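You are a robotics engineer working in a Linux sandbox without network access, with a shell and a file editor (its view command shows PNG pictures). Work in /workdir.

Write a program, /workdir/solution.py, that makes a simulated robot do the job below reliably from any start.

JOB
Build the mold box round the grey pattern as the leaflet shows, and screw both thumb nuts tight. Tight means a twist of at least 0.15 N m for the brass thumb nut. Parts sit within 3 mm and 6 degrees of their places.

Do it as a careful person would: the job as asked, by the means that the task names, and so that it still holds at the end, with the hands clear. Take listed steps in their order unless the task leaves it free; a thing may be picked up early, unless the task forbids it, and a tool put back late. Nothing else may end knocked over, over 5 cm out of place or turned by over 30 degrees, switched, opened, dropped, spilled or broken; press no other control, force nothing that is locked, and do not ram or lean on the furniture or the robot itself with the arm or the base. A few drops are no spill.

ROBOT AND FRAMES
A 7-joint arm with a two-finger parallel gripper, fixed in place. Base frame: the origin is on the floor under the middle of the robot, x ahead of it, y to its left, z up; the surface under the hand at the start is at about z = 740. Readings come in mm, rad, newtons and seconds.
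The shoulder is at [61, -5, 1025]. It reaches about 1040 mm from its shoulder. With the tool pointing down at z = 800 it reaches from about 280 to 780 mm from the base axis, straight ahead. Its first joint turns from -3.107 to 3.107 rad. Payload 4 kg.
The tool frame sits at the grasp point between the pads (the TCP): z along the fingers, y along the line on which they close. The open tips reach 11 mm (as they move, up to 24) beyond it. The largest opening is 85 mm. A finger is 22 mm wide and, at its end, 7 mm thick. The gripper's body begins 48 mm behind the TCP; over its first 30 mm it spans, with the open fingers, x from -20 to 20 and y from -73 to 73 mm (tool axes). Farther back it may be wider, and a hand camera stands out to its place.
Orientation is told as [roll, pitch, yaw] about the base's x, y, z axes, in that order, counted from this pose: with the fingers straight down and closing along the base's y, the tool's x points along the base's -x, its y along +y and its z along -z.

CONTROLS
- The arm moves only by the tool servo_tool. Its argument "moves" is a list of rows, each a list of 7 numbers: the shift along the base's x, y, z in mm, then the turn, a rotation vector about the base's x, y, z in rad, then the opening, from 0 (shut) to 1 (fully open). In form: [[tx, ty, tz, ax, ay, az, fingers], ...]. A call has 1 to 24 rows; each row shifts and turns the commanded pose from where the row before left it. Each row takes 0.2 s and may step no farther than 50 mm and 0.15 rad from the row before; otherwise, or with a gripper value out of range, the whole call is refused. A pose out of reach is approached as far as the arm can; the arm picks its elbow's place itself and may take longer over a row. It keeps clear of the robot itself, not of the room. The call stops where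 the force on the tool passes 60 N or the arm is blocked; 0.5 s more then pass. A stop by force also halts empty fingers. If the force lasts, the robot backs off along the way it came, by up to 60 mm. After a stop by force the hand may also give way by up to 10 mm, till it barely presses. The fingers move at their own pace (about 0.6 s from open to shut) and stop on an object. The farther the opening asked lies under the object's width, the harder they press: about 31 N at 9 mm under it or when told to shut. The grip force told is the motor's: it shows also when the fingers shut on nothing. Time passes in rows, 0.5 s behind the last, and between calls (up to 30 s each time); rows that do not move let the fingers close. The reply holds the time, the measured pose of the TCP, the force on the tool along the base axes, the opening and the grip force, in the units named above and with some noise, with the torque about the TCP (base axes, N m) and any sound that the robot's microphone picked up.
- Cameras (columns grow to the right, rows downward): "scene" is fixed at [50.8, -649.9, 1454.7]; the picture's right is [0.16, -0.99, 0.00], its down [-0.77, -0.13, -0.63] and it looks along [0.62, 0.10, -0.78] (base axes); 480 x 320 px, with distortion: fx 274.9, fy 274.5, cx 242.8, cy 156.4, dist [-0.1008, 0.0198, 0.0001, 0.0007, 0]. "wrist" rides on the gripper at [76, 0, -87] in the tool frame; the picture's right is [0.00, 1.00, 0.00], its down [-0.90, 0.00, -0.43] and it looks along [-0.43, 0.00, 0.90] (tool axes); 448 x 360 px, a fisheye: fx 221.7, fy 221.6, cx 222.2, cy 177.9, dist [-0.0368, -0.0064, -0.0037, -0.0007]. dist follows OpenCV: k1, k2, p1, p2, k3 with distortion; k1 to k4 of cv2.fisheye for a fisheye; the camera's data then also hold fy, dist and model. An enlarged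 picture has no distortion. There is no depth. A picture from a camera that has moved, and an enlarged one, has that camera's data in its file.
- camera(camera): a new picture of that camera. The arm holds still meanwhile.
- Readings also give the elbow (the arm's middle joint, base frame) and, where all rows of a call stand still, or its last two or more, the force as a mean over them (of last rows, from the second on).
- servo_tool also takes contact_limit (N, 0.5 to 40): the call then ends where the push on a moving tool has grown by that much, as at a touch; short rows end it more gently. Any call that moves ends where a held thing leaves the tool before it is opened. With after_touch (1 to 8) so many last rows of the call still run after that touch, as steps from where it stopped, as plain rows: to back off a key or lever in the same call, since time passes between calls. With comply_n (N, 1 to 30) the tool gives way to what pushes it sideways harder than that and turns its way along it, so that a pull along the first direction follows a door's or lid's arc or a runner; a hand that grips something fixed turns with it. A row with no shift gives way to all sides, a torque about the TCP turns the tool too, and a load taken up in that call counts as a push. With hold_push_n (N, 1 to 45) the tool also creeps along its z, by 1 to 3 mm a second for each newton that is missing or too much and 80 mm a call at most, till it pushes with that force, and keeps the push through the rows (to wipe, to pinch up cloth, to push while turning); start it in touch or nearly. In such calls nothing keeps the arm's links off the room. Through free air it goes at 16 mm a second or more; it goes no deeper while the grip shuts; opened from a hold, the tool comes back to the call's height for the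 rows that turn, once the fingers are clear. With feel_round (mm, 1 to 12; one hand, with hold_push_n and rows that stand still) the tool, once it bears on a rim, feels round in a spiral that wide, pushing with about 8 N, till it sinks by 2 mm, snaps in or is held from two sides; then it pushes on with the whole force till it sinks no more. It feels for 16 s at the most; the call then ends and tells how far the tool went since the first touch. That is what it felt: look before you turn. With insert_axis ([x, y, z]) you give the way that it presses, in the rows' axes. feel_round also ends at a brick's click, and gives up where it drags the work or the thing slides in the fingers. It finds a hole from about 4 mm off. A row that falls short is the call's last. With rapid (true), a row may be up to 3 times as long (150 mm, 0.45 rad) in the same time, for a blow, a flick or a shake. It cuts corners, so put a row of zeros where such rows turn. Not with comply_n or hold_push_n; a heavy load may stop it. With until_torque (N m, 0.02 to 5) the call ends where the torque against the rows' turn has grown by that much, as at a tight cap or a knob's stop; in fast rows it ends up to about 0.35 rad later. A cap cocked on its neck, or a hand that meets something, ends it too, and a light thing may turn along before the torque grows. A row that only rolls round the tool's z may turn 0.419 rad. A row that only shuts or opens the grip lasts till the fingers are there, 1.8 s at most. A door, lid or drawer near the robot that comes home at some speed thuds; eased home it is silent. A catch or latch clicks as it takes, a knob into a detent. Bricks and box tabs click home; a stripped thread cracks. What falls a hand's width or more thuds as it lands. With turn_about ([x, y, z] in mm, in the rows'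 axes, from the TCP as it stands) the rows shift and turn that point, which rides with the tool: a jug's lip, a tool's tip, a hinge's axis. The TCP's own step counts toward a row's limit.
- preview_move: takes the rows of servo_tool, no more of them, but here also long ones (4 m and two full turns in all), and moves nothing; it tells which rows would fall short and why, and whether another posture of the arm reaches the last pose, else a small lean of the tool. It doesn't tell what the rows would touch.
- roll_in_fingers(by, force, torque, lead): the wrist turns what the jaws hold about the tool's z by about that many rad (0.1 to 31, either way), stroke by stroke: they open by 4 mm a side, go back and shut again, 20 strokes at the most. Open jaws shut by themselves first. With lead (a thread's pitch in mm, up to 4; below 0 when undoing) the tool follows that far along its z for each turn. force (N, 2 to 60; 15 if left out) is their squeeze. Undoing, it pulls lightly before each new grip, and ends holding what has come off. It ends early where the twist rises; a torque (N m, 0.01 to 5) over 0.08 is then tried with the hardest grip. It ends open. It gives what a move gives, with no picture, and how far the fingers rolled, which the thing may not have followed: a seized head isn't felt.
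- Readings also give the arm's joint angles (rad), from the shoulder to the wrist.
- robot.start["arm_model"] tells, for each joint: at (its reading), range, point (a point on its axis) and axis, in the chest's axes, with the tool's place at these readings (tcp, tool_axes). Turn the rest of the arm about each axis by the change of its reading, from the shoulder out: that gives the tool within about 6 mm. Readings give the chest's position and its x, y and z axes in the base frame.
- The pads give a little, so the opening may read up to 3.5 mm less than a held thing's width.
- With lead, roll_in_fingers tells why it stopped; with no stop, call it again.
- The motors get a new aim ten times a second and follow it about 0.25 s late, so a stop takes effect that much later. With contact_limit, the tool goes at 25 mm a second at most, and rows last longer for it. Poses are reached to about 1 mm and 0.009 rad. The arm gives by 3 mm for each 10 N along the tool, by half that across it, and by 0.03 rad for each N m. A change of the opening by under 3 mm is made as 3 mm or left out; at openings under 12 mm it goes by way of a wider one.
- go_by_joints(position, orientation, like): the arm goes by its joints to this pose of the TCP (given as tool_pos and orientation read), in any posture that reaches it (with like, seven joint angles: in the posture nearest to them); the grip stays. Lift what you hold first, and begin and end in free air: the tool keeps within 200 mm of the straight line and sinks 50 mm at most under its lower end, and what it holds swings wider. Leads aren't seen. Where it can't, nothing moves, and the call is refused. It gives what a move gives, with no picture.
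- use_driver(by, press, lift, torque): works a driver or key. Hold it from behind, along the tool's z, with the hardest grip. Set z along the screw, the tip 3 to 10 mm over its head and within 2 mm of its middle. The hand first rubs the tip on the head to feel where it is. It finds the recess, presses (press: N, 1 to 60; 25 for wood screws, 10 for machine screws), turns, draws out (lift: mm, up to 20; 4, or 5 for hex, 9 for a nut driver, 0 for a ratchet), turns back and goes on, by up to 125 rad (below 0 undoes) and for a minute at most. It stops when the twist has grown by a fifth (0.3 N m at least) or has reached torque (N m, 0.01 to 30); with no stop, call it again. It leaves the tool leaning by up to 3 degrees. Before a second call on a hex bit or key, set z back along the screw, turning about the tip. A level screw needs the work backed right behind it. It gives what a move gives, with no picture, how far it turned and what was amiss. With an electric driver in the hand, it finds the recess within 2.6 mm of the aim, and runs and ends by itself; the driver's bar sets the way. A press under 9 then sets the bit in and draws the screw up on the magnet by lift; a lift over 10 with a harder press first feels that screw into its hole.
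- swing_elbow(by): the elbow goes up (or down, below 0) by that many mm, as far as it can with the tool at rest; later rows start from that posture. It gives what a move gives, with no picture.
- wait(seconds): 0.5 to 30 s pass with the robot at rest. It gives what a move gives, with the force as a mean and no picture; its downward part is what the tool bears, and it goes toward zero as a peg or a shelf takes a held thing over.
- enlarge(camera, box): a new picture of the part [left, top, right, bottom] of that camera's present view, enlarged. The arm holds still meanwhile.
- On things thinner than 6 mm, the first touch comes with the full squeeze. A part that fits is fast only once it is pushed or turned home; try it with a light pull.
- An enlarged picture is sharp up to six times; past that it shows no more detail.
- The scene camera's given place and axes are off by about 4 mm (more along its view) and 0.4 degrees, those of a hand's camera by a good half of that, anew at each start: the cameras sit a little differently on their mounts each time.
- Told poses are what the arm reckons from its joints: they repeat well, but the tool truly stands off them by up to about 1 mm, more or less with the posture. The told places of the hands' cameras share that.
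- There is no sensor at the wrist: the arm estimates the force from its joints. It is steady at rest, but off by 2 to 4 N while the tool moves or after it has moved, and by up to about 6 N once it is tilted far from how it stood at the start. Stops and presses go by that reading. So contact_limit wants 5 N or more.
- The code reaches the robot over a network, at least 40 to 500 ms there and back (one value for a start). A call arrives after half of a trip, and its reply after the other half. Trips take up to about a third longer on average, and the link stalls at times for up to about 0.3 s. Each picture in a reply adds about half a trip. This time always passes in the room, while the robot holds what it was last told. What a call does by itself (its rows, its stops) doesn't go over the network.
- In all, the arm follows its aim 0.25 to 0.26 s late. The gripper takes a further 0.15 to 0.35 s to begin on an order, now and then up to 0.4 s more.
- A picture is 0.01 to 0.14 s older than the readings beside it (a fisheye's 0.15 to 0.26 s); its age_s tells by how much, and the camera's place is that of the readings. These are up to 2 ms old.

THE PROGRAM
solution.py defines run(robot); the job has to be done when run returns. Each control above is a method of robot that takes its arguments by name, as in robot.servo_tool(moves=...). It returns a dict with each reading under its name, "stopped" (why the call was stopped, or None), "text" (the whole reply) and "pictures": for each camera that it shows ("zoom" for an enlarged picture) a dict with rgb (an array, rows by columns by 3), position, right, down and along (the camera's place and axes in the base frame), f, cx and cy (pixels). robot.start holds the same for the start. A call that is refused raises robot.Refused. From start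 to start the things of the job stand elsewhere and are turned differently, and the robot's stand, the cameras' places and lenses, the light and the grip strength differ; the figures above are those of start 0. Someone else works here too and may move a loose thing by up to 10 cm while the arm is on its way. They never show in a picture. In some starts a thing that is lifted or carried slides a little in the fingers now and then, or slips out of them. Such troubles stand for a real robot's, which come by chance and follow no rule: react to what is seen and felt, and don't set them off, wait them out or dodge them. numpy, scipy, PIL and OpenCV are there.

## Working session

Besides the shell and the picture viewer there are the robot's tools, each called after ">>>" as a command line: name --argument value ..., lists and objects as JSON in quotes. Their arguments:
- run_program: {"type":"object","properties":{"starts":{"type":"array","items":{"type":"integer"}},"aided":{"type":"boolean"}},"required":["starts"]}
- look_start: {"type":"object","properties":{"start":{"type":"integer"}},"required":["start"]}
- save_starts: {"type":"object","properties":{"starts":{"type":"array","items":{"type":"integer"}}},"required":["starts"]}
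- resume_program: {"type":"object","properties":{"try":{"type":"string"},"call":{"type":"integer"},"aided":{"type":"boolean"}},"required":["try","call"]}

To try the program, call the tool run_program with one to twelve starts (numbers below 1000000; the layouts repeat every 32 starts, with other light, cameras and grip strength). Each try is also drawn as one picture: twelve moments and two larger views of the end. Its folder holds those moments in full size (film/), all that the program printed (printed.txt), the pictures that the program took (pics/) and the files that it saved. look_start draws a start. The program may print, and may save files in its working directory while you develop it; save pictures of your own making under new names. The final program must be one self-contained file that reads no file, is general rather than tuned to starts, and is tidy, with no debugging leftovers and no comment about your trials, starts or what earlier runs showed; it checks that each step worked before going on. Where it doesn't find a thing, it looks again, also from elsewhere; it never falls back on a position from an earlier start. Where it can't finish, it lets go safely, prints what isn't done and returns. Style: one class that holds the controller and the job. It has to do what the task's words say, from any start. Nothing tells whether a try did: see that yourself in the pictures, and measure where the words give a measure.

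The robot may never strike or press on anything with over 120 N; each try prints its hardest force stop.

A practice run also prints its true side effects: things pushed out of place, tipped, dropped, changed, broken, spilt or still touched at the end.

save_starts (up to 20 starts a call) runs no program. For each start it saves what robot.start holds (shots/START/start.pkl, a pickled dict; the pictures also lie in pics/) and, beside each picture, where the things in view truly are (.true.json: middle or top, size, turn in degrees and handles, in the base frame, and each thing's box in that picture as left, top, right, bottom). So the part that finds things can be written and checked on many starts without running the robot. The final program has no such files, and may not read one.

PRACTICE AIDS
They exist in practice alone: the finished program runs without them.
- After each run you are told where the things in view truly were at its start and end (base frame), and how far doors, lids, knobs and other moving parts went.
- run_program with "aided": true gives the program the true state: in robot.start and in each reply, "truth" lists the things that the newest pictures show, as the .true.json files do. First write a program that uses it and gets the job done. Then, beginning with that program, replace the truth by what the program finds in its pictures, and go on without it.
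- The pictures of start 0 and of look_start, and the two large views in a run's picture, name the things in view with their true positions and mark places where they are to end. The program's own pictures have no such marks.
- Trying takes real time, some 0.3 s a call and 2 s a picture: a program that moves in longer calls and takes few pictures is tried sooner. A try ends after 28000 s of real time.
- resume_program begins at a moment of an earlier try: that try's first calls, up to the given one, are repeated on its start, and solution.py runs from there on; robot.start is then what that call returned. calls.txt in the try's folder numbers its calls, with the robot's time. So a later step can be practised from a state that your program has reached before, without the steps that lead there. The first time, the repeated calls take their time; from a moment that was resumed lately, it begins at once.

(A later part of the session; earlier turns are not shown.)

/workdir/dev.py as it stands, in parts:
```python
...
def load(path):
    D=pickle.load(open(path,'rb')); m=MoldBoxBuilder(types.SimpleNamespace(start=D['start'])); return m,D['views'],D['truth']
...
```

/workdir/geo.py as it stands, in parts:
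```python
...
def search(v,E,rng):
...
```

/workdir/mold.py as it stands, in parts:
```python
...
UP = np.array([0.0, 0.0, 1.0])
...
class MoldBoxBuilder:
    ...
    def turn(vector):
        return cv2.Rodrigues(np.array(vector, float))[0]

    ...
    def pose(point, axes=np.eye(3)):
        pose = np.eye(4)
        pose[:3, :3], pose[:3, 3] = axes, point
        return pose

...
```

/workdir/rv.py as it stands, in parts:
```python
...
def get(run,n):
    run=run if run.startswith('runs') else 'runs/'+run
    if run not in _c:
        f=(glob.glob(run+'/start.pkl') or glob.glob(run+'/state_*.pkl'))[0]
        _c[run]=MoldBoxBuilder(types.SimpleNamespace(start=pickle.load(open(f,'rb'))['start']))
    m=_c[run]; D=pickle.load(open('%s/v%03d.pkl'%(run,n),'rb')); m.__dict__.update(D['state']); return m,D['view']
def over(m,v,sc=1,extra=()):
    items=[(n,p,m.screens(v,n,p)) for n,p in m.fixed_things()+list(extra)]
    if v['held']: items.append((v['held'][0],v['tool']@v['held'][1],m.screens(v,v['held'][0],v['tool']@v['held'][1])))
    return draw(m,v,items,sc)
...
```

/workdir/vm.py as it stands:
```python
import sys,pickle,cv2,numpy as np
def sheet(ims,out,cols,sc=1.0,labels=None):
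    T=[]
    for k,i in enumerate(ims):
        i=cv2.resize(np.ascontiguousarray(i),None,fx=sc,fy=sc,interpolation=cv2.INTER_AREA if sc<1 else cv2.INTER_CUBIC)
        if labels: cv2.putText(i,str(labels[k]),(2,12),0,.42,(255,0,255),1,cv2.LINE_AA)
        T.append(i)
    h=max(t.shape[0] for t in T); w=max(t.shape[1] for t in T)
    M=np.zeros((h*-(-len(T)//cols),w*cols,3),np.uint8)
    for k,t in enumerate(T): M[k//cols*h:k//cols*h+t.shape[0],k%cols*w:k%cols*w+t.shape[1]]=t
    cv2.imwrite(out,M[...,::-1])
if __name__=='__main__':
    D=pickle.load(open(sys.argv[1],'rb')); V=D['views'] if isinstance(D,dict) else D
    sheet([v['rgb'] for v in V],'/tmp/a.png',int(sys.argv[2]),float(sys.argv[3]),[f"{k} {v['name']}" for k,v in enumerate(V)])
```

View /workdir/runs/019_start32/film.png

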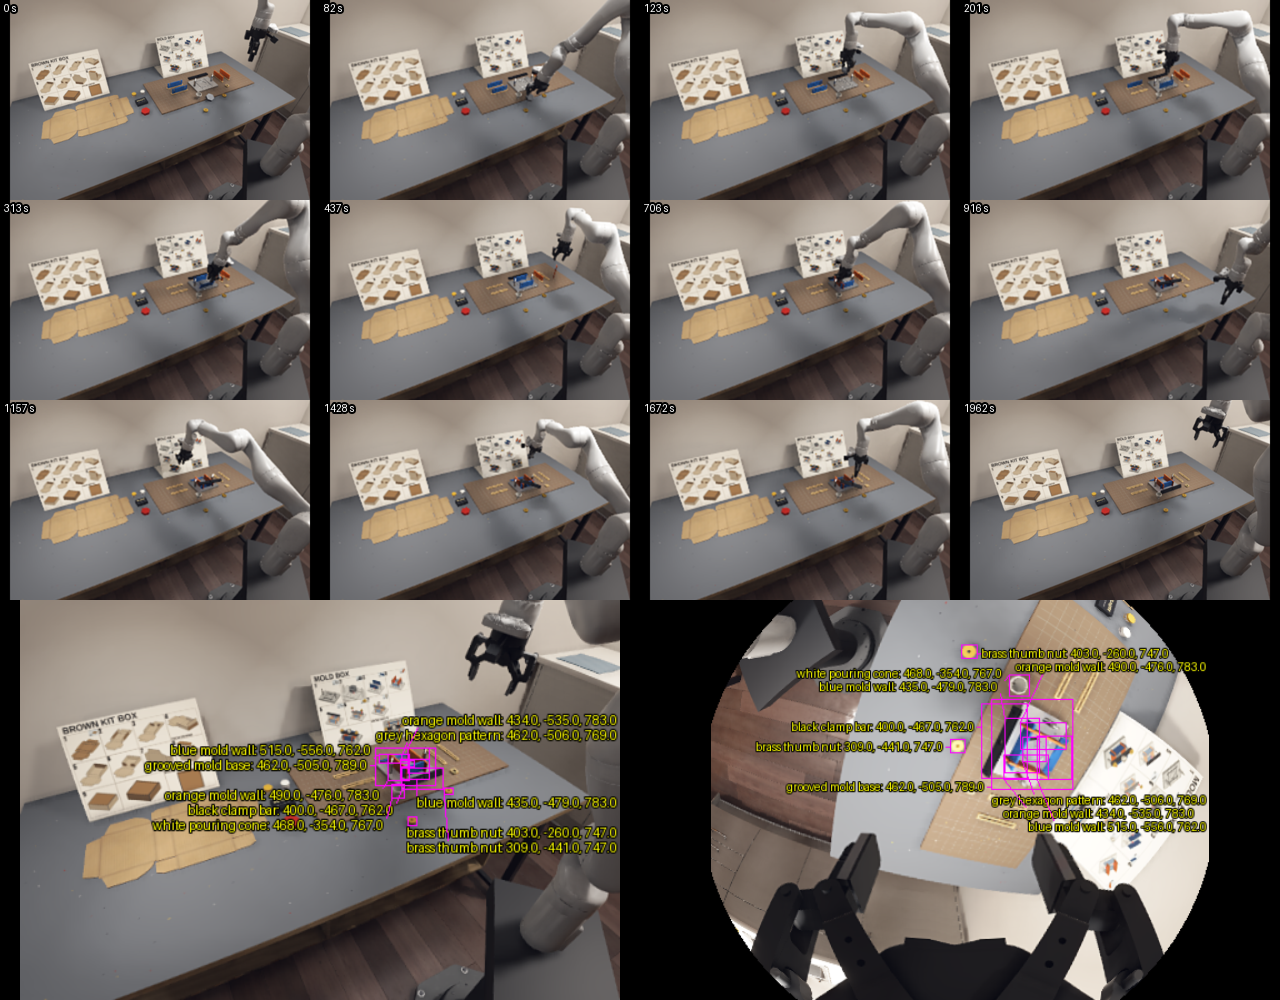

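```bash
cd /workdir && sed -n '114,211p' runs/019_start32/log.txt | grep -v " base [0-9]" | cut -c1-170; python - <<'E'
import pickle,glob
last=None
for f in sorted(glob.glob('/workdir/runs/019_start32/v*.pkl'))[60:140]:
    v=pickle.load(open(f,'rb'))['view']
    b=sorted(tuple(round(x) for x in t['centre'])+(t['tilt'],) for t in v['truth'] if 'blue' in t['name'])
    if b!=last and len(b)==2: print(f[-8:],b); last=b
E
```

```text
 278  481 picked w 4.8 [ 0.5  0.  32.2] t179.6 y180.0
 280  483   stop in row 6: the held thing left the tool; the commande [269.8, -666.0, 900.7] [0.8, -1.1, 0.1]
 280  485 !!! While trying to put in orange wall 1: the orange wall slipped out of the fingers.
 280  485 recover
 282  488 === build orange wall 02:07:19
 284  490 examine FAILED orange wall 77 [ 270. -667.  769.] 0.31 1s
 290  502 examine orange wall [79, 80] [ 245.7 -699.6  771.3] t0.0 y-0.7 0.50 ERR [4.71 0.42 0.32] y0.3 tilt 0 3s
 290  502 plan 0.16 [ 245.6 -699.1  803.6] t178.3 y-0.7 roll 4.44 str -16 5 18 True grip [-0.1 -0.4 32.3] t178.3 y-0.0 0.0s
 296  514 picked w 4.8 [-0.9  0.  32. ] t179.4 y-0.0
 299  520 grip 82 [-6.94  0.09 28.17] ax [-62.   1.] 0.81 ERR [-1.11  0.86 -4.26] y-0.0 tilt 0
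 303  525 grip 84 [-6.96  0.08 28.17] ax [-62.   0.] 0.84 ERR [-0.06  0.41 -3.81] y-0.1 tilt 4
 312  535 align 4 [-0.06 -0.23  0.05] 7.6 mrad roll 3.19 str -46
 313  535   stop touch [500.1, -486.1, 836.4] [1.5, 0.4, 3.0]
 314  539 grip 86 [-6.57  0.11 30.37] ax [-61.  -2.] 0.87 ERR [-0.42  0.75 -1.42] y-0.0 tilt 1
 315  539   <servo_tool> ['the tool went since the first touch: [-5.4, 3.6, -6.0]'] [494.5, -482.3, 830.4]
 316  558   stop touch [494.5, -481.9, 830.2] [1.6, 1.4, 2.0]
 317  560 grip 87 [-4.49  0.12 27.14] ax [-227.   -0.] 0.87 ERR [-0.17  0.25 -4.2 ] y0.5 tilt 7
 318  560   <servo_tool> ['the tool went since the first touch: [-3.7, 5.7, -3.1]', 'stopped in row 2: it sank and bears again, or is held from two sides; the commanded p
 319  576   stop touch [492.2, -476.9, 825.3] [1.9, -1.4, 2.3]
 320  578 grip 88 [-4.57  0.11 29.1 ] ax [-227.   -1.] 0.77 ERR [-0.28  0.65 -2.12] y0.7 tilt 13
 320  578 lower False orange wall [-8.83  9.83 14.53]
 321  582 !!! While trying to put in orange wall 1: the orange wall cannot be put in as it is held.
 321  582 recover
 321  582 plan 0.08 [ 528.7 -354.6  803.6] t180.0 y-89.4 roll 2.23 str -141 5 18 True grip [ 0.   0.  32.3] t180.0 y0.0 0.0s
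 321  582 rest at [ 528.7 -354.6  771.3] t0.0 y-89.4 0.9s
 323  587 grip 89 [-3.59  0.07 33.82] ax [-227.   -0.] 0.83 ERR [-1.52  0.31 -3.11] y0.1 tilt 2
 325  590   stop touch [529.4, -365.8, 808.1] [1.3, -1.7, 1.8]
 327  596 === build orange wall 02:09:35
 331  605 examine orange wall [90, 91] [ 528.7 -355.2  771.3] t0.0 y-89.4 0.90 ERR [-1.34 -0.24  0.32] y-0.4 tilt 0 3s
 331  605 plan 0.08 [ 528.7 -355.2  803.6] t180.0 y-89.4 roll 2.23 str -140 5 18 True grip [ 0.   0.  32.3] t180.0 y0.0 0.0s
 337  616 picked w 4.8 [-0.2  0.  31.9] t179.7 y0.0
 340  621 grip 93 [-0.24  0.14 31.87] ax [ 5. -2.] 0.83 ERR [-0.72  1.19 -0.03] y-0.3 tilt 0
 344  626 grip 95 [-0.25  0.17 31.86] ax [ 5. -3.] 0.83 ERR [-0.66  1.02  0.06] y-0.2 tilt 0
 353  636 align 4 [ 0.08 -0.2  -0.13] 7.9 mrad roll 3.19 str -74
 354  636   stop touch [493.7, -479.4, 836.5] [0.5, 0.2, 0.9]
 355  641 grip 97 [-0.38  0.16 31.84] ax [ 5. -3.] 0.82 ERR [-0.85  1.43  0.34] y-0.2 tilt 0
 356  641   <servo_tool> ['the tool went since the first touch: [1.9, -0.8, -5.3]', 'stopped in row 2: it sank and bears again, or is held from two sides; the commanded p
 357  649   stop touch [496.9, -481.5, 830.1] [0.7, 0.0, 1.5]
 358  650 grip 98 [ 0.2   0.52 28.04] ax [ 65. -20.] 0.84 ERR [ 1.09  0.88 -3.1 ] y0.0 tilt 7
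 359  650   <servo_tool> ['the tool went since the first touch: [3.1, -3.0, -5.5]', 'stopped in row 2: it sank and bears again, or is held from two sides; the commanded p
 360  663   stop touch [500.2, -484.7, 824.5] [-0.2, -0.3, 1.1]
 361  665 grip 99 [-1.51  0.53 28.8 ] ax [143. -19.] 0.70 ERR [-0.06  0.99 -1.87] y-0.2 tilt 13
 361  665 lower False orange wall [ 8.86 -7.46 12.31]
 364  671 grip 100 [-1.51  0.49 28.78] ax [143. -19.] 0.90 ERR [ 0.03  0.84 -2.12] y-0.0 tilt 2
 368  677 grip 102 [-1.65  0.47 28.77] ax [143. -19.] 0.87 ERR [-0.    1.81 -1.83] y-0.0 tilt 2
 373  683 align 2 [0.14 0.19 0.22] 4.3 mrad roll 3.21 str -120
 374  683   stop touch [491.1, -476.9, 821.5] [1.2, -0.8, 1.9]
 375  688 grip 104 [-0.54  0.67 23.15] ax [219. -23.] 0.81 ERR [ 2.29  1.55 -5.26] y0.2 tilt 11
 376  688   <servo_tool> ['the tool went since the first touch: [-5.6, 4.1, -10.5]', 'stopped in row 2: it sank and bears again, or is held from two sides; the commanded 
 379  707   stop touch [485.8, -473.3, 811.2] [1.4, -0.9, 1.4]
 379  709 lower True orange wall [-0.15 -0.86  5.02]
 381  712 === build orange wall 02:12:09
 386  720 examine orange wall [106, 108] onbase [41.2 -0.3 18.2] t0.2 y-89.8 0.86 ERR [-0.52 -0.84  0.64] y0.4 tilt 0 1s
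 386  720 === build orange wall 02:12:14
 390  729 examine orange wall [109, 110] [ 372.5 -635.3  771.3] t0.0 y135.0 0.77 ERR [-0.47 -0.29  0.32] y-0.0 tilt 0 3s
 390  729 plan 0.06 [ 372.5 -635.3  803.6] t180.0 y-45.0 roll 3.47 str -22 5 18 True grip [ 0.   0.  32.3] t180.0 y-180.0 0.0s
 396  740 picked w 4.8 [ 0.8  0.  32.7] t179.7 y-180.0
 399  744 grip 112 [ 0.66  0.13 32.66] ax [-5. -2.] 0.83 ERR [-0.57  0.93 -0.13] y0.5 tilt 0
 403  749 grip 114 [ 0.68  0.17 32.65] ax [-6. -4.] 0.85 ERR [-0.99  1.24 -0.24] y0.5 tilt 0
 412  759 align 4 [-0.04  0.46  0.58] 7.4 mrad roll 3.34 str -65
 414  764   stop touch [432.0, -535.0, 815.8] [-0.1, -0.7, 1.6]
 414  766 lower True orange wall [ 0.16 -0.44 -0.32]
 416  768 === build orange wall 02:12:55
 421  777 examine orange wall [116, 118] onbase [41.2 -0.4 18.4] t0.2 y-89.8 0.87 ERR [-0.48 -1.07  0.88] y0.4 tilt 0 1s
 421  777 === build orange wall 02:13:00
 426  784 examine orange wall [119, 121] onbase [-40.8  -0.3  18.4] t0.1 y90.0 0.89 ERR [-1.1  -0.11  0.87] y0.3 tilt 0 1s
 426  784 === build bar 02:13:05
 430  790 examine bar [122, 123] [ 516.5 -605.7  754.5] t0.0 y45.4 0.80 ERR [-1.47 -0.72  0.47] y-0.6 tilt 0 1s
 430  790 plan 3.91 [ 527.8 -591.2  776.9] t174.6 y-134.6 roll 1.69 str -8 24 37 False grip [18.   0.  22.8] t174.6 y-180.0 0.2s
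 436  800   stop touch [529.4, -591.9, 782.6] [1.7, -1.1, 2.2]
 438  804 !!! While trying to put in bar 1: the fingers did not close on the bar.
 438  804 recover
 440  807 === build bar 02:13:23
 444  813 examine bar [125, 126] [ 519.4 -608.5  754.5] t0.0 y45.0 0.80 ERR [-1.61 -0.46  0.47] y-0.0 tilt 0 2s
 444  813 plan 3.86 [ 517.8 -606.4  776.9] t173.4 y-135.1 roll 1.71 str -8 24 31 False grip [ 0.  -0.  22.6] t173.4 y-179.9 0.0s
 449  822   stop touch [518.3, -606.0, 777.7] [1.6, -0.2, 2.6]
 452  827 picked w 24.3 [ 0.8 -0.  23.5] t173.3 y179.9
 452  827 plan 0.07 [ 379.5 -349.3  766. ] t180.0 y-135.0 roll 1.61 str -259 24 37 True grip [ 0.   0.  20.6] t180.0 y180.0 0.0s
 452  827 rest at [ 379.5 -349.3  745.5] t0.0 y45.0 1.5s
 455  835 grip 128 [ 0.31  0.34 22.33] ax [   9. -109.] 0.86 ERR [ 0.9   0.25 -1.  ] y-0.2 tilt 0
 457  838   stop touch [379.7, -347.2, 768.5] [0.2, 0.6, 2.4]
 459  843 === build bar 02:13:55
 463  849 examine bar [129, 130] [ 380.2 -349.2  745.5] t0.0 y44.5 0.80 ERR [-0.81 -0.22  0.47] y-0.5 tilt 0 1s
 463  849 plan 0.08 [ 380.2 -349.2  766. ] t180.0 y-135.5 roll 1.60 str -259 24 37 True grip [-0.   0.  20.6] t180.0 y-180.0 0.0s
 469  860 picked w 23.9 [ 1.4  0.  20.5] t179.8 y179.9
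 470  864 FAULT drop bar [ 447.4 -508.1  875.5] t172.6 y-135.6
v061.pkl [(438, -481, 783, 0), (492, -535, 783, 0)]
v086.pkl [(438, -481, 783, 0), (495, -538, 783, 15)]
v087.pkl [(437, -481, 784, 3), (494, -538, 783, 12)]
v088.pkl [(435, -477, 783, 14), (496, -538, 782, 17)]
v089.pkl [(434, -477, 782, 17), (496, -538, 782, 17)]
v097.pkl [(434, -477, 782, 17), (496, -539, 782, 17)]
v098.pkl [(435, -477, 783, 15), (492, -534, 783, 1)]
v099.pkl [(436, -478, 783, 8), (495, -537, 783, 14)]
v100.pkl [(434, -476, 782, 17), (515, -556, 764, 125)]
v104.pkl [(435, -476, 783, 15), (515, -556, 764, 125)]
v105.pkl [(434, -479, 783, 0), (516, -557, 762, 119)]
v125.pkl [(434, -479, 783, 0), (514, -556, 763, 121)]
v128.pkl [(434, -479, 783, 0), (514, -555, 763, 121)]
```

```bash
cd /workdir && export OMP_NUM_THREADS=1; python - <<'E'
from rv import *
ims=[];L=[]
for n in (77,78,79,80,81,82):
    m,v=get('019_start32',n)
    t=[t for t in v['truth'] if 'orange' in t['name']]
    print(n,[(np.round(x['centre'],1),x['yaw'],x['tilt']) for x in t])
    ex=[('orange wall',m.pose([245.7,-699.6,771.3],m.turn(UP*np.radians(-0.7))))] if n in(79,80,81) else []
    ims.append(over(m,v,1,ex)); L.append(str(n))
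sheet(ims,'/tmp/a.png',3,1.0,L)
E
grep -B3 -A4 "first touch" runs/01[478]_*/log.txt runs/019_start3[37]/log.txt runs/019_start4*/log.txt | grep -E "first touch|lower" | cut -c6-150
```

```text
77 [(array([ 373., -635.,  771.]), -45.0, 0), (array([ 241., -700.,  771.]), -1.0, 0)]
78 [(array([ 373., -635.,  771.]), -45.0, 0), (array([ 241., -700.,  771.]), -1.0, 0)]
79 [(array([ 373., -635.,  771.]), -45.0, 0), (array([ 241., -700.,  771.]), -1.0, 0)]
80 [(array([ 373., -635.,  771.]), -45.0, 0), (array([ 241., -700.,  771.]), -1.0, 0)]
81 [(array([ 373., -635.,  771.]), -45.0, 0), (array([ 241., -700.,  771.]), -1.0, 0)]
82 [(array([ 373., -635.,  771.]), -45.0, 0), (array([ 491., -474.,  869.]), -45.0, 0)]
014_start0/log.txt: 120  245   <servo_tool> ['the tool went since the first touch: [-3.2, 2.4, -0.1]', 'stopped in row 2: it sank and bears again
014_start0/log.txt: 122  255   <servo_tool> ['the tool went since the first touch: [0.0, 1.6, -0.2]', 'stopped in row 2: it sank and bears again,
014_start0/log.txt- 123  268 lower True [-2.23  2.52  3.28]
014_start1/log.txt:  52  133   <servo_tool> ['the tool went since the first touch: [-4.9, 2.8, -0.2]'] [434.7, -452.1, 789.2]
014_start1/log.txt-  53  153 lower True [-4.46  2.35  1.37]
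014_start1/log.txt: 192  441   <servo_tool> ['the tool went since the first touch: [0.0, 1.3, -0.1]'] [417.0, -487.2, 819.9]
014_start1/log.txt: 194  460   <servo_tool> ['the tool went since the first touch: [-0.4, -0.7, -0.1]'] [416.3, -487.9, 819.9]
014_start1/log.txt- 195  480 lower False [-0.54  0.61  6.39]
014_start1/log.txt: 214  516   <servo_tool> ['the tool went since the first touch: [-1.5, 1.9, 0.8]', 'stopped in row 2: it sank and bears again,
014_start1/log.txt: 216  526   <servo_tool> ['the tool went since the first touch: [1.1, -0.1, -0.5]'] [416.4, -487.0, 819.8]
014_start1/log.txt- 217  545 lower True [0.2  0.8  1.78]
014_start2/log.txt: 118  214   <servo_tool> ['the tool went since the first touch: [-2.3, -0.6, -0.2]', 'stopped in row 2: it sank and bears agai
014_start2/log.txt: 120  223   <servo_tool> ['the tool went since the first touch: [1.0, 1.2, -0.6]'] [674.8, 19.5, 809.5]
014_start2/log.txt- 121  242 lower True [-0.33  1.29  2.21]
014_start2/log.txt: 190  357   <servo_tool> ['the tool went since the first touch: [0.3, -1.0, -0.5]', 'stopped in row 2: it sank and bears again
014_start2/log.txt- 191  374 lower True [ 0.44 -0.7   0.55]
017_start11/log.txt: 316  627   <servo_tool> ['the tool went since the first touch: [-1.4, 1.0, -0.4]'] [514.7, -454.1, 857.2]
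017_start11/log.txt: 319  648   <servo_tool> ['the tool went since the first touch: [-2.2, 0.8, -0.6]'] [513.5, -453.0, 857.1]
017_start11/log.txt- 321  670 lower False nut [-2.82  3.34 13.49]
017_start11/log.txt: 340  696   <servo_tool> ['the tool went since the first touch: [-1.5, 0.7, 0.6]'] [514.9, -455.5, 858.1]
017_start11/log.txt: 343  717   <servo_tool> ['the tool went since the first touch: [-0.7, 0.3, -0.4]'] [514.2, -455.2, 857.8]
017_start11/log.txt- 345  739 lower False nut [-1.87  0.83 14.5 ]
017_start11/log.txt: 364  765   <servo_tool> ['the tool went since the first touch: [0.6, 0.2, -0.2]'] [516.5, -456.0, 857.5]
017_start11/log.txt: 367  787   <servo_tool> ['the tool went since the first touch: [-1.9, -0.4, -0.6]'] [515.6, -455.9, 857.6]
017_start11/log.txt- 369  808 lower False nut [-1.17  0.11 14.44]
017_start11/log.txt: 479 1024   <servo_tool> ['the tool went since the first touch: [-0.7, 0.3, 0.0]'] [516.1, -456.8, 857.7]
017_start11/log.txt: 482 1046   <servo_tool> ['the tool went since the first touch: [2.6, -0.1, 0.3]'] [518.9, -454.8, 858.4]
017_start11/log.txt- 484 1068 lower False nut [ 0.59  3.16 14.  ]
017_start11/log.txt: 503 1095   <servo_tool> ['the tool went since the first touch: [-0.4, 0.3, -0.5]'] [517.9, -457.4, 857.7]
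017_start11/log.txt: 506 1116   <servo_tool> ['the tool went since the first touch: [1.1, -1.6, -0.1]'] [518.7, -458.7, 857.6]
017_start11/log.txt- 508 1138 lower False nut [ 0.59 -1.22 13.89]
017_start11/log.txt: 527 1165   <servo_tool> ['the tool went since the first touch: [-1.0, 1.0, -0.3]'] [517.2, -456.7, 857.4]
017_start11/log.txt: 530 1186   <servo_tool> ['the tool went since the first touch: [-1.9, -0.1, -0.3]'] [515.1, -455.8, 857.7]
017_start11/log.txt- 532 1208 lower False nut [-2.46  2.17 13.98]
017_start11/log.txt: 583 1296   <servo_tool> ['the tool went since the first touch: [-4.3, -0.6, 0.1]'] [513.2, -458.0, 858.7]
017_start11/log.txt: 586 1318   <servo_tool> ['the tool went since the first touch: [-8.8, 2.7, 0.0]'] [504.1, -455.2, 858.9]
017_start11/log.txt- 588 1330 lower False nut [-13.4    2.76  14.29]
017_start11/log.txt: 607 1356   <servo_tool> ['the tool went since the first touch: [-0.4, 1.3, -0.4]'] [516.4, -455.4, 857.8]
017_start11/log.txt: 610 1378   <servo_tool> ['the tool went since the first touch: [-3.2, 0.6, -0.4]'] [513.0, -452.8, 857.7]
017_start11/log.txt- 612 1399 lower False nut [-3.71  4.34 14.11]
017_start11/log.txt: 629 1423   <servo_tool> ['the tool went since the first touch: [-2.4, 0.8, 0.1]'] [514.9, -456.1, 858.1]
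017_start11/log.txt: 632 1445   <servo_tool> ['the tool went since the first touch: [2.5, 1.0, -0.2]'] [516.3, -453.6, 857.9]
017_start11/log.txt- 634 1466 lower False nut [-0.93  3.11 14.21]
017_start11/log.txt: 681 1549   <servo_tool> ['the tool went since the first touch: [3.1, -1.8, -0.6]'] [520.9, -458.4, 859.2]
017_start11/log.txt: 684 1570   <servo_tool> ['the tool went since the first touch: [2.9, -1.3, -0.5]'] [522.5, -460.5, 858.7]
017_start11/log.txt- 686 1592 lower False nut [ 4.18 -3.   13.28]
017_start11/log.txt: 702 1615   <servo_tool> ['the tool went since the first touch: [4.1, -0.6, -0.3]'] [522.1, -458.2, 858.3]
017_start11/log.txt: 705 1636   <servo_tool> ['the tool went since the first touch: [6.2, 2.1, -0.2]'] [526.5, -456.9, 857.9]
017_start11/log.txt- 707 1658 lower False nut [ 8.68  1.44 13.28]
017_start11/log.txt: 727 1686   <servo_tool> ['the tool went since the first touch: [0.7, 1.9, 0.5]'] [518.4, -455.8, 858.0]
017_start11/log.txt: 730 1708   <servo_tool> ['the tool went since the first touch: [-1.0, 3.5, 0.0]'] [517.9, -452.3, 858.0]
017_start11/log.txt- 732 1729 lower False nut [-1.39  7.59 13.82]
017_start11/log.txt: 779 1812   <servo_tool> ['the tool went since the first touch: [-2.0, 0.9, 0.5]'] [515.2, -456.7, 857.9]
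017_start11/log.txt: 782 1834   <servo_tool> ['the tool went since the first touch: [-1.2, 0.5, -0.1]'] [513.8, -455.9, 857.8]
017_start11/log.txt- 784 1856 lower False nut [-4.76  2.36 13.93]
017_start11/log.txt: 803 1883   <servo_tool> ['the tool went since the first touch: [-2.2, 1.2, -0.3]'] [516.4, -456.1, 857.5]
017_start11/log.txt: 806 1905   <servo_tool> ['the tool went since the first touch: [1.4, 0.8, 0.5]'] [517.0, -454.2, 857.9]
017_start11/log.txt- 808 1927 lower False nut [-0.98  3.15 13.35]
017_start11/log.txt: 827 1954   <servo_tool> ['the tool went since the first touch: [-3.1, 0.5, 0.2]'] [514.0, -457.2, 858.2]
017_start11/log.txt: 830 1976   <servo_tool> ['the tool went since the first touch: [-2.9, -0.1, 0.2]'] [510.5, -457.6, 858.7]
017_start11/log.txt- 832 1998 lower False nut [-7.25 -0.33 14.49]
017_start11/log.txt: 879 2082   <servo_tool> ['the tool went since the first touch: [2.9, -2.8, -0.4]'] [520.9, -461.0, 860.0]
017_start11/log.txt: 882 2103   <servo_tool> ['the tool went since the first touch: [2.2, -1.8, -0.3]'] [521.8, -463.4, 859.7]
017_start11/log.txt- 884 2125 lower False nut [ 2.31 -6.3  13.26]
017_start11/log.txt: 903 2153   <servo_tool> ['the tool went since the first touch: [3.5, -0.6, -0.4]'] [522.5, -458.1, 859.1]
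017_start11/log.txt: 906 2174   <servo_tool> ['the tool went since the first touch: [5.6, 2.8, -0.2]', 'stops so far: 1, the hardest at 60 N', 's
017_start11/log.txt- 908 2193 lower False nut [14.56 -1.96 21.4 ]
017_start11/log.txt: 972 2299   <servo_tool> ['the tool went since the first touch: [3.5, -0.5, -0.4]', 'stops so far: 1, the hardest at 60 N'] [
017_start11/log.txt: 975 2321   <servo_tool> ['the tool went since the first touch: [2.3, -2.7, -0.4]', 'stops so far: 1, the hardest at 60 N'] [
017_start11/log.txt- 977 2343 lower False nut [ 8.45 -6.2  27.18]
017_start12/log.txt: 267  526   <servo_tool> ['the tool went since the first touch: [-3.5, -0.5, -0.2]', 'stopped in row 2: it sank and bears aga
017_start12/log.txt- 268  538 lower True nut [-3.79 -0.57 -0.98]
018_start15/log.txt: 296  572   <servo_tool> ['the tool went since the first touch: [-2.7, 1.9, -2.2]', 'stopped in row 2: it sank and bears agai
018_start15/log.txt- 297  586 lower True nut [-1.57  0.94 -2.97]
```

View /tmp/a.png

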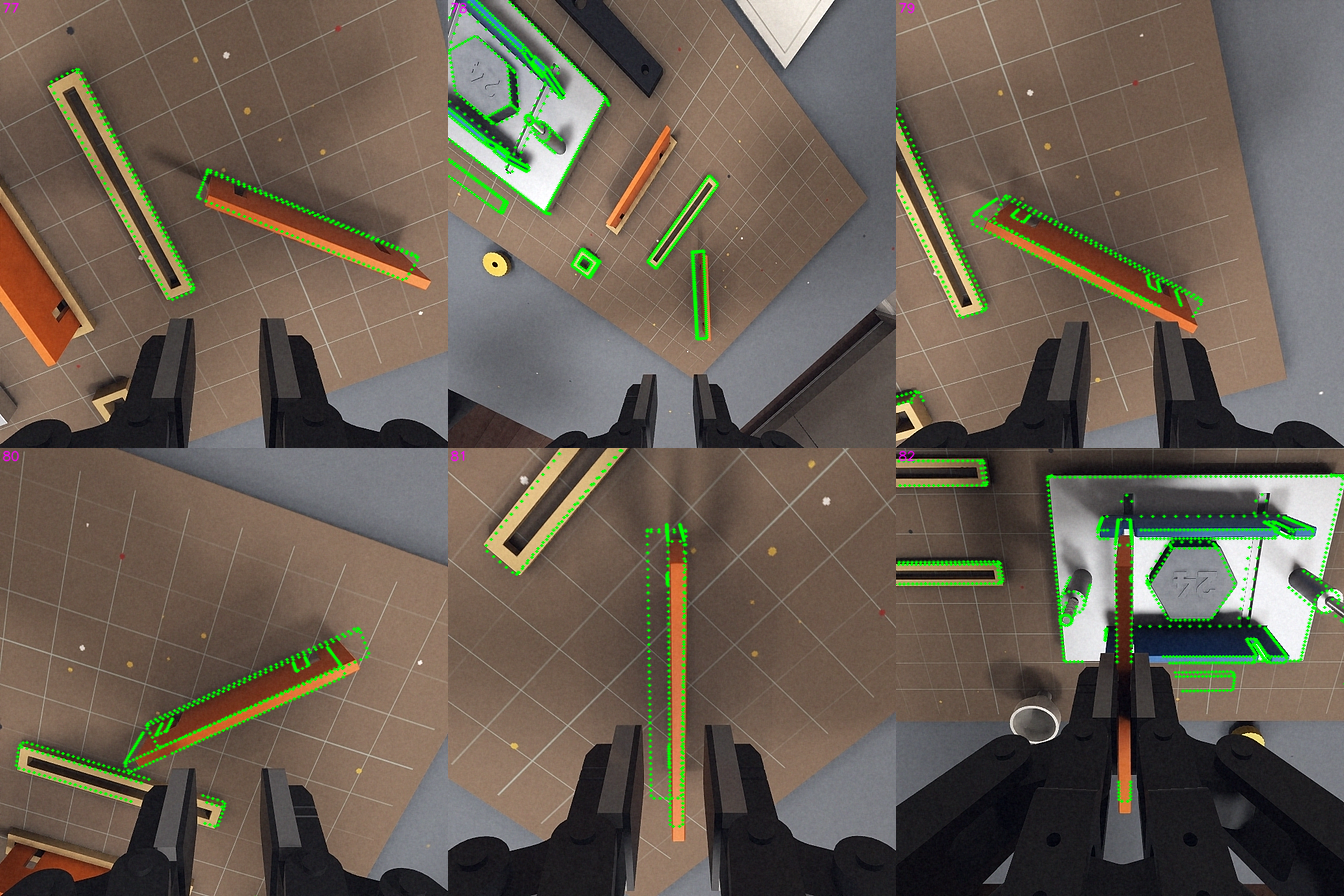

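```bash
cd /workdir && python - <<'E'
import glob,re,numpy as np
npick=0
for f in sorted(glob.glob('runs/01[0-9]_*/log.txt')):
    L=open(f).read().split('\n'); pick=None; base=None
    for i,l in enumerate(L):
        m=re.search(r'calibrated \[([^\]]*)\]',l)
        if m: base=np.array(m.group(1).split(),float)
        m=re.search(r'plan [\d.]+ \[([^\]]*)\]',l)
        if m and 'picked' not in L[i-1] and not L[i-1].split()[2:3]==['plan']: pick=np.array(m.group(1).split(),float)
        if '=== build' in l: name=l.split('build')[1][:-9]
        if 'picked' in l: tp=float(l.split()[1]); npick+=1
        if 'slipped' in l and not any('FAULT' in x for x in L[i-2:i]):
            m=re.search(r'left the tool.*?\[([^\]]*)\]',L[i-1])
            at=np.array(m.group(1).split(','),float) if m else None
            print(f[5:16],name,'dt',float(l.split()[1])-tp,None if at is None else ((at-pick).round(),'to base',None if base is None else np.linalg.norm((at-base)[:2]).round()))
print(npick)
E
awk '/FAULT drop blue/{f=1} f' runs/019_start33/log.txt | grep -v " base [0-9]" | cut -c1-170 | head -40
```

```text
 144  256 FAULT drop blue wall [ 449.7 -374.4  875.1] t168.7 y44.8
 150  267 grip 47 [ 1.64  0.   27.99] ax [ 0. -0.] 0.48 ERR [-34.1   -1.77 -43.24] y8.0 tilt 78
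 150  267 !!! While trying to put in blue wall 2: the blue wall is not seen to sit in the fingers as it should.
 150  267 recover
 150  267 plan 0.04 [ 511.4 -488.8  799.2] t180.0 y-114.0 roll 1.98 str -65 5 18 True grip [ 0.   0.  28.3] t180.0 y0.0 0.0s
 150  267 rest at [ 511.4 -488.8  770.9] t0.0 y-114.0 0.7s
 152  274   stop touch [511.3, -481.9, 796.5] [-2.6, 2.6, 2.6]
 154  279 === build blue wall 02:04:28
 156  282 examine FAILED blue wall 48 [ 510. -483.  769.] 0.04 0s
 163  292 find_base [ 438. -452.  765.] [ 436.7 -481.9  765.1] t0.0 y53.1
 172  310 examine blue wall [54, 57] onbase [ 1.2 50.4 11. ] t6.2 y-1.0 0.49 ERR [-4.67  4.84 -5.95] y-0.9 tilt 17 3s
 172  310 examine blue wall [54, 57] onbase [ 1.2 50.4 11. ] t6.2 y-1.0 0.49 ERR [-4.67  4.84 -5.95] y-0.9 tilt 17 5s
 172  310 plan NONE [ 397.3 -450.2  776. ] t6.2 y52.1
 172  310 draw_out blue wall
 174  310 stroke inf
 174  310 !!! While trying to put in blue wall 2: there is no room to grip the blue wall.
 174  310 recover
 176  347 === build blue wall 02:05:43
 181  351 examine blue wall [58, 60] onbase [ 2.1 48.2 12.1] t11.6 y-1.6 0.48 ERR [-2.46  4.06 -4.85] y-1.5 tilt 17 1s
 181  351 plan NONE [ 399.5 -450.9  777.1] t11.6 y51.5
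 181  351 draw_out blue wall
 184  351 stroke inf
 184  351 !!! While trying to put in blue wall 2: there is no room to grip the blue wall.
 184  351 recover
 186  384 === build blue wall 02:06:29
 194  389 examine FAILED blue wall 65 [ 400. -451.  777.] 0.76 1s
 208  406 survey {'pattern': [[439, -365], [264, -404], [5, -318]], 'blue wall': [[396, -454], [496, -508]], 'orange wall': [[374, -565], [334, -606]], 'bar': [[341, -682
 216  446 examine FAILED blue wall 76 [ 396. -454.  774.] 0.76 3s
 220  453 examine FAILED blue wall 78 [ 502. -516.  750.] 0.07 0s
 226  459 examine FAILED blue wall 82 [ 496. -508.  787.] 0.31 4s
 238  476 survey {'pattern': [[439, -365], [264, -404], [5, -318]], 'blue wall': [[400, -456], [481, -518]], 'orange wall': [[330, -609], [369, -564]], 'bar': [[340, -682
 243  507 examine blue wall [89, 91] onbase [ 0.3 46.6 12.7] t15.5 y-0.1 0.61 ERR [-2.09  1.74 -4.26] y-0.0 tilt 17 1s
 243  507 plan NONE [ 399.9 -453.3  777.7] t15.5 y53.0
 243  507 draw_out blue wall
 248  507 stroke inf
 248  507 !!! While trying to put in blue wall 2: there is no room to grip the blue wall.
 248  507 recover
 250  544 === build blue wall 02:09:18
 258  562 examine FAILED blue wall 95 [ 481. -518.  779.] 0.44 7s
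 267  576 examine blue wall [99, 100] onbase [-0.1 47.6 11.4] t14.0 y0.6 0.70 ERR [-3.26  1.9  -5.5 ] y0.7 tilt 17 1sTraceback (most recent call last):
  File "<stdin>", line 15, in <module>
TypeError: unsupported operand type(s) for -: 'float' and 'NoneType'
```

```bash
cd /workdir && awk '/FAULT drop blue/{f=1} f' runs/019_start37/log.txt | grep -v " base [0-9]" | cut -c1-180 | head -36; echo;  awk '/FAULT drop orange/{f=1} f' runs/019_start42/log.txt | grep -v " base [0-9]" | cut -c1-170 | head -24
```

```text
 105  204 FAULT drop blue wall [ 631.7 -388.2  832.9] t135.0 y44.6
 107  208 !!! While trying to put in blue wall 2: the blue wall slipped out of the fingers.
 107  208 recover
 109  210 === build blue wall 02:03:35
 113  218 examine blue wall [34, 35] [ 635.1 -392.9  755.2] t77.2 y44.2 0.84 ERR [-0.85  0.13  0.24] y0.2 tilt 79 3s
 113  218 plan NONE [ 635.1 -392.9  755.2] t77.2 y44.2
 113  218 draw_out blue wall
 113  218 stroke 21.392085886683496 [ 634.6 -432.9  755.2] t77.2 y44.2 [ -0.57 -40.     0.  ] [ 635.1 -392.9  781.3] t180.0 y-42.4 (0, True)
 115  224   stop touch [635.7, -393.6, 783.5] [0.3, 0.1, -0.1]
 118  234 drawn to [ 634.6 -432.9  755.2] t77.2 y44.2
 118  234 === build blue wall 02:03:58
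 122  239 examine blue wall [36, 37] [ 637.2 -399.1  750.8] t90.0 y45.0 0.67 ERR [-0.81 -0.09 -0.16] y-0.0 tilt 90 3s
 122  239 plan NONE [ 637.2 -399.1  750.8] t90.0 y45.0
 122  239 draw_out blue wall
 123  239 stroke 12.287772232043263 [ 665.5 -370.8  750.8] t90.0 y45.0 [28.29 28.28  0.  ] [ 637.2 -399.1  776.9] t180.0 y-42.8 (0, True)
 126  248   stop touch [637.2, -399.3, 777.4] [0.0, 0.3, -1.7]
 129  257 drawn to [ 665.5 -370.8  750.8] t90.0 y45.0
 129  257 === build blue wall 02:04:22
 133  262 examine blue wall [38, 39] [ 637.  -399.2  750.8] t90.0 y45.0 0.71 ERR [-0.96 -0.15 -0.16] y0.0 tilt 90 3s
 133  262 plan NONE [ 637.  -399.2  750.8] t90.0 y45.0
 133  262 draw_out blue wall
 134  262 stroke 12.295193212204028 [ 665.3 -370.9  750.8] t90.0 y45.0 [28.28 28.29  0.  ] [ 637.  -399.2  776.9] t180.0 y-42.8 (0, True)
 137  270   stop touch [637.3, -399.7, 777.4] [0.0, 0.5, -1.1]
 140  279 drawn to [ 665.3 -370.9  750.8] t90.0 y45.0
 140  279 === build blue wall 02:04:48
 144  284 examine blue wall [40, 41] [ 637.1 -399.   750.8] t90.0 y45.0 0.71 ERR [-0.92  0.04 -0.16] y0.0 tilt 90 3s
 144  284 plan NONE [ 637.1 -399.   750.8] t90.0 y45.0
 144  284 draw_out blue wall
 145  284 stroke 12.295125997115994 [ 665.4 -370.7  750.8] t90.0 y45.0 [28.28 28.29  0.  ] [ 637.1 -399.   776.9] t180.0 y-42.8 (0, True)
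 148  292   stop touch [637.3, -399.0, 777.4] [0.4, 0.0, -1.2]
 151  301 drawn to [ 665.4 -370.7  750.8] t90.0 y45.0
 151  301 === build blue wall 02:05:12
 155  306 examine blue wall [42, 43] [ 637.2 -398.9  750.8] t90.0 y45.0 0.71 ERR [-0.84  0.05 -0.16] y0.0 tilt 90 3s
 155  306 plan NONE [ 637.2 -398.9  750.8] t90.0 y45.0
 155  306 draw_out blue wall
 156  306 stroke 12.294979766611325 [ 665.4 -370.7  750.8] t90.0 y45.0 [28.28 28.29  0.  ] [ 637.2 -398.9  776.9] t180.0 y-42.8 (0, True)

 208  360 FAULT drop orange wall [ 648.9 -111.1  858.1] t137.8 y-0.0
 210  364 !!! While trying to put in orange wall 1: the orange wall slipped out of the fingers.
 210  364 recover
 212  366 === build orange wall 02:05:56
 216  376 examine orange wall [63, 64] [648.4 -59.2 755.6] t83.0 y-0.1 0.56 ERR [-0.62  0.8   0.6 ] y-0.1 tilt 79 3s
 216  376 plan NONE [648.4 -59.2 755.6] t83.0 y-0.1
 216  376 draw_out orange wall
 216  376 stroke 23.020777433609602 [670.4 -59.2 755.6] t83.0 y-0.1 [22.   -0.03  0.  ] [648.4 -59.2 781.7] t180.0 y9.1 (0, True)
 218  382   stop touch [648.1, -59.4, 782.6] [-0.8, 2.2, 2.2]
 221  390 drawn to [670.4 -59.2 755.6] t83.0 y-0.1
 221  390 === build orange wall 02:06:15
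 225  400 examine orange wall [65, 66] [667.5 -60.8 758.3] t70.3 y0.2 0.57 ERR [-0.53 -0.82  3.31] y0.2 tilt 79 3s
 225  400 plan NONE [667.5 -60.8 758.3] t70.3 y0.2
 225  400 draw_out orange wall
 225  400 stroke 22.788975825814106 [627.5 -61.  758.3] t70.3 y0.2 [-40.    -0.17   0.  ] [667.5 -60.8 784.4] t180.0 y-13.8 (0, True)
 228  407   stop touch [667.7, -60.6, 782.5] [0.3, 2.7, 1.3]
 231  418 drawn to [627.5 -61.  758.3] t70.3 y0.2
 231  418 === build orange wall 02:06:37
 235  426 examine orange wall [67, 68] [630.6 -61.4 756.9] t72.1 y179.4 0.52 ERR [-0.36 -0.36  1.9 ] y-0.6 tilt 80 3s
 235  426 plan NONE [630.6 -61.4 756.9] t72.1 y179.4
 235  426 draw_out orange wall
 235  426 stroke 22.74571715970569 [670.6 -61.7 756.9] t72.1 y179.4 [40.   -0.39  0.  ] [630.6 -61.4 783. ] t180.0 y-14.2 (0, True)
 238  434   stop touch [630.8, -61.4, 782.6] [-0.1, 0.8, 1.1]
 241  444 drawn to [670.6 -61.7 756.9] t72.1 y179.4
```

```bash
cd /workdir && cat > slips.py <<'E'
import glob,re,sys,numpy as np
npick=0
for f in sorted(sum((glob.glob(a+'/log.txt') for a in sys.argv[1:]),[])):
    L=open(f).read().split('\n'); pick=None; base=None; tp=0; name=''
    for i,l in enumerate(L):
        m=re.search(r'calibrated \[([^\]]*)\]',l)
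        if m: base=np.array(m.group(1).split(),float)
        m=re.search(r'plan [\d.]+ \[([^\]]*)\]',l)
        if m and ('examine' in L[i-1] or 'preview' in L[i-1]): pick=np.array(m.group(1).split(),float)
        if '=== build' in l: name=l.split('build')[1][:-9]
        if 'picked' in l: tp=float(l.split()[1]); npick+=1
        if 'slipped' in l and not any('FAULT' in x for x in L[i-2:i]):
            m=re.search(r'left the tool.*?\[([^\]]*)\]',L[i-1])
            at=np.array(m.group(1).split(','),float) if m else None
            print(f[5:16],name,'dt',float(l.split()[1])-tp,None if at is None or pick is None else ((at-pick).round(),'to base',None if base is None else np.linalg.norm((at-base)[:2]).round()))
print(npick)
E
python slips.py 'runs/01*'; sed -n 52,60p runs/019_start33/log.txt | cut -c1-200; export OMP_NUM_THREADS=1; python - <<'E'
from rv import *
ims=[];L=[]
for r,n in (('019_start33',47),('019_start33',58),('019_start33',60),('019_start37',34),('019_start37',36),('019_start42',63)):
    m,v=get(r,n); ims.append(over(m,v)); L.append(r[-2:]+':%d'%n)
sheet(ims,'/tmp/a.png',3,1.0,L)
E
```

```text
012_start1/  pattern dt 2.0 None
012_start4/  nut dt 2.0 None
012_start9/  nut dt 151.0 None
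013_start4/  pattern dt 3.0 (array([-24., -16., 117.]), 'to base', np.float64(213.0))
014_start4/  nut dt 2.0 (array([-1.,  1., 12.]), 'to base', np.float64(209.0))
017_start11  nut dt 1.0 (array([ 0., -0., 12.]), 'to base', np.float64(138.0))
017_start3/  pattern dt 2.0 (array([-0.,  1., 12.]), 'to base', np.float64(241.0))
017_start5/  pattern dt 4.0 (array([112., -19., 128.]), 'to base', np.float64(114.0))
017_start5/  cone dt 4.0 (array([  80., -105.,  114.]), 'to base', np.float64(55.0))
017_start7/  orange wall dt 3.0 (array([ 5.,  8., 97.]), 'to base', np.float64(148.0))
018_start11  bar dt 5.0 (array([-72.,  72., 177.]), 'to base', np.float64(24.0))
018_start11  nut dt 4.0 (array([  0.,   1., 110.]), 'to base', np.float64(355.0))
018_start3/  orange wall dt 4.0 (array([ 1.,  0., 97.]), 'to base', np.float64(217.0))
018_start3/  orange wall dt 2.0 (array([ 8.,  1., 94.]), 'to base', np.float64(200.0))
018_start3/  orange wall dt 3.0 (array([ 1., -1., 33.]), 'to base', np.float64(156.0))
018_start6/  blue wall dt 19.0 (array([  0., 135.,  22.]), 'to base', np.float64(97.0))
018_start6/  nut dt 3.0 (array([ 52., -19., 104.]), 'to base', np.float64(147.0))
019_start32  orange wall dt 4.0 (array([34., 30., 97.]), 'to base', np.float64(251.0))
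019_start33  pattern dt 3.0 (array([ -6.,  -4., 100.]), 'to base', np.float64(77.0))
019_start42  orange wall dt 3.0 (array([-1.,  0., 97.]), 'to base', np.float64(156.0))
364
 133  236 === build blue wall 02:03:46
 137  241 examine blue wall [44, 45] [ 645.5 -348.4  770.9] t0.0 y45.2 0.73 ERR [-0.48  0.56 -0.08] y0.2 tilt 0 1s
 137  241 plan 0.07 [ 645.5 -348.4  799.2] t180.0 y45.2 roll 4.47 str -49 5 18 True grip [ 0.   0.  28.3] t180.0 y0.0 0.0s
 143  253 picked w 4.8 [ 1.6  0.  28. ] t180.0 y-0.0
 144  256 FAULT drop blue wall [ 449.7 -374.4  875.1] t168.7 y44.8
 150  267 grip 47 [ 1.64  0.   27.99] ax [ 0. -0.] 0.48 ERR [-34.1   -1.77 -43.24] y8.0 tilt 78
 150  267 !!! While trying to put in blue wall 2: the blue wall is not seen to sit in the fingers as it should.
 150  267 recover
 150  267 plan 0.04 [ 511.4 -488.8  799.2] t180.0 y-114.0 roll 1.98 str -65 5 18 True grip [ 0.   0.  28.3] t180.0 y0.0 0.0s
```

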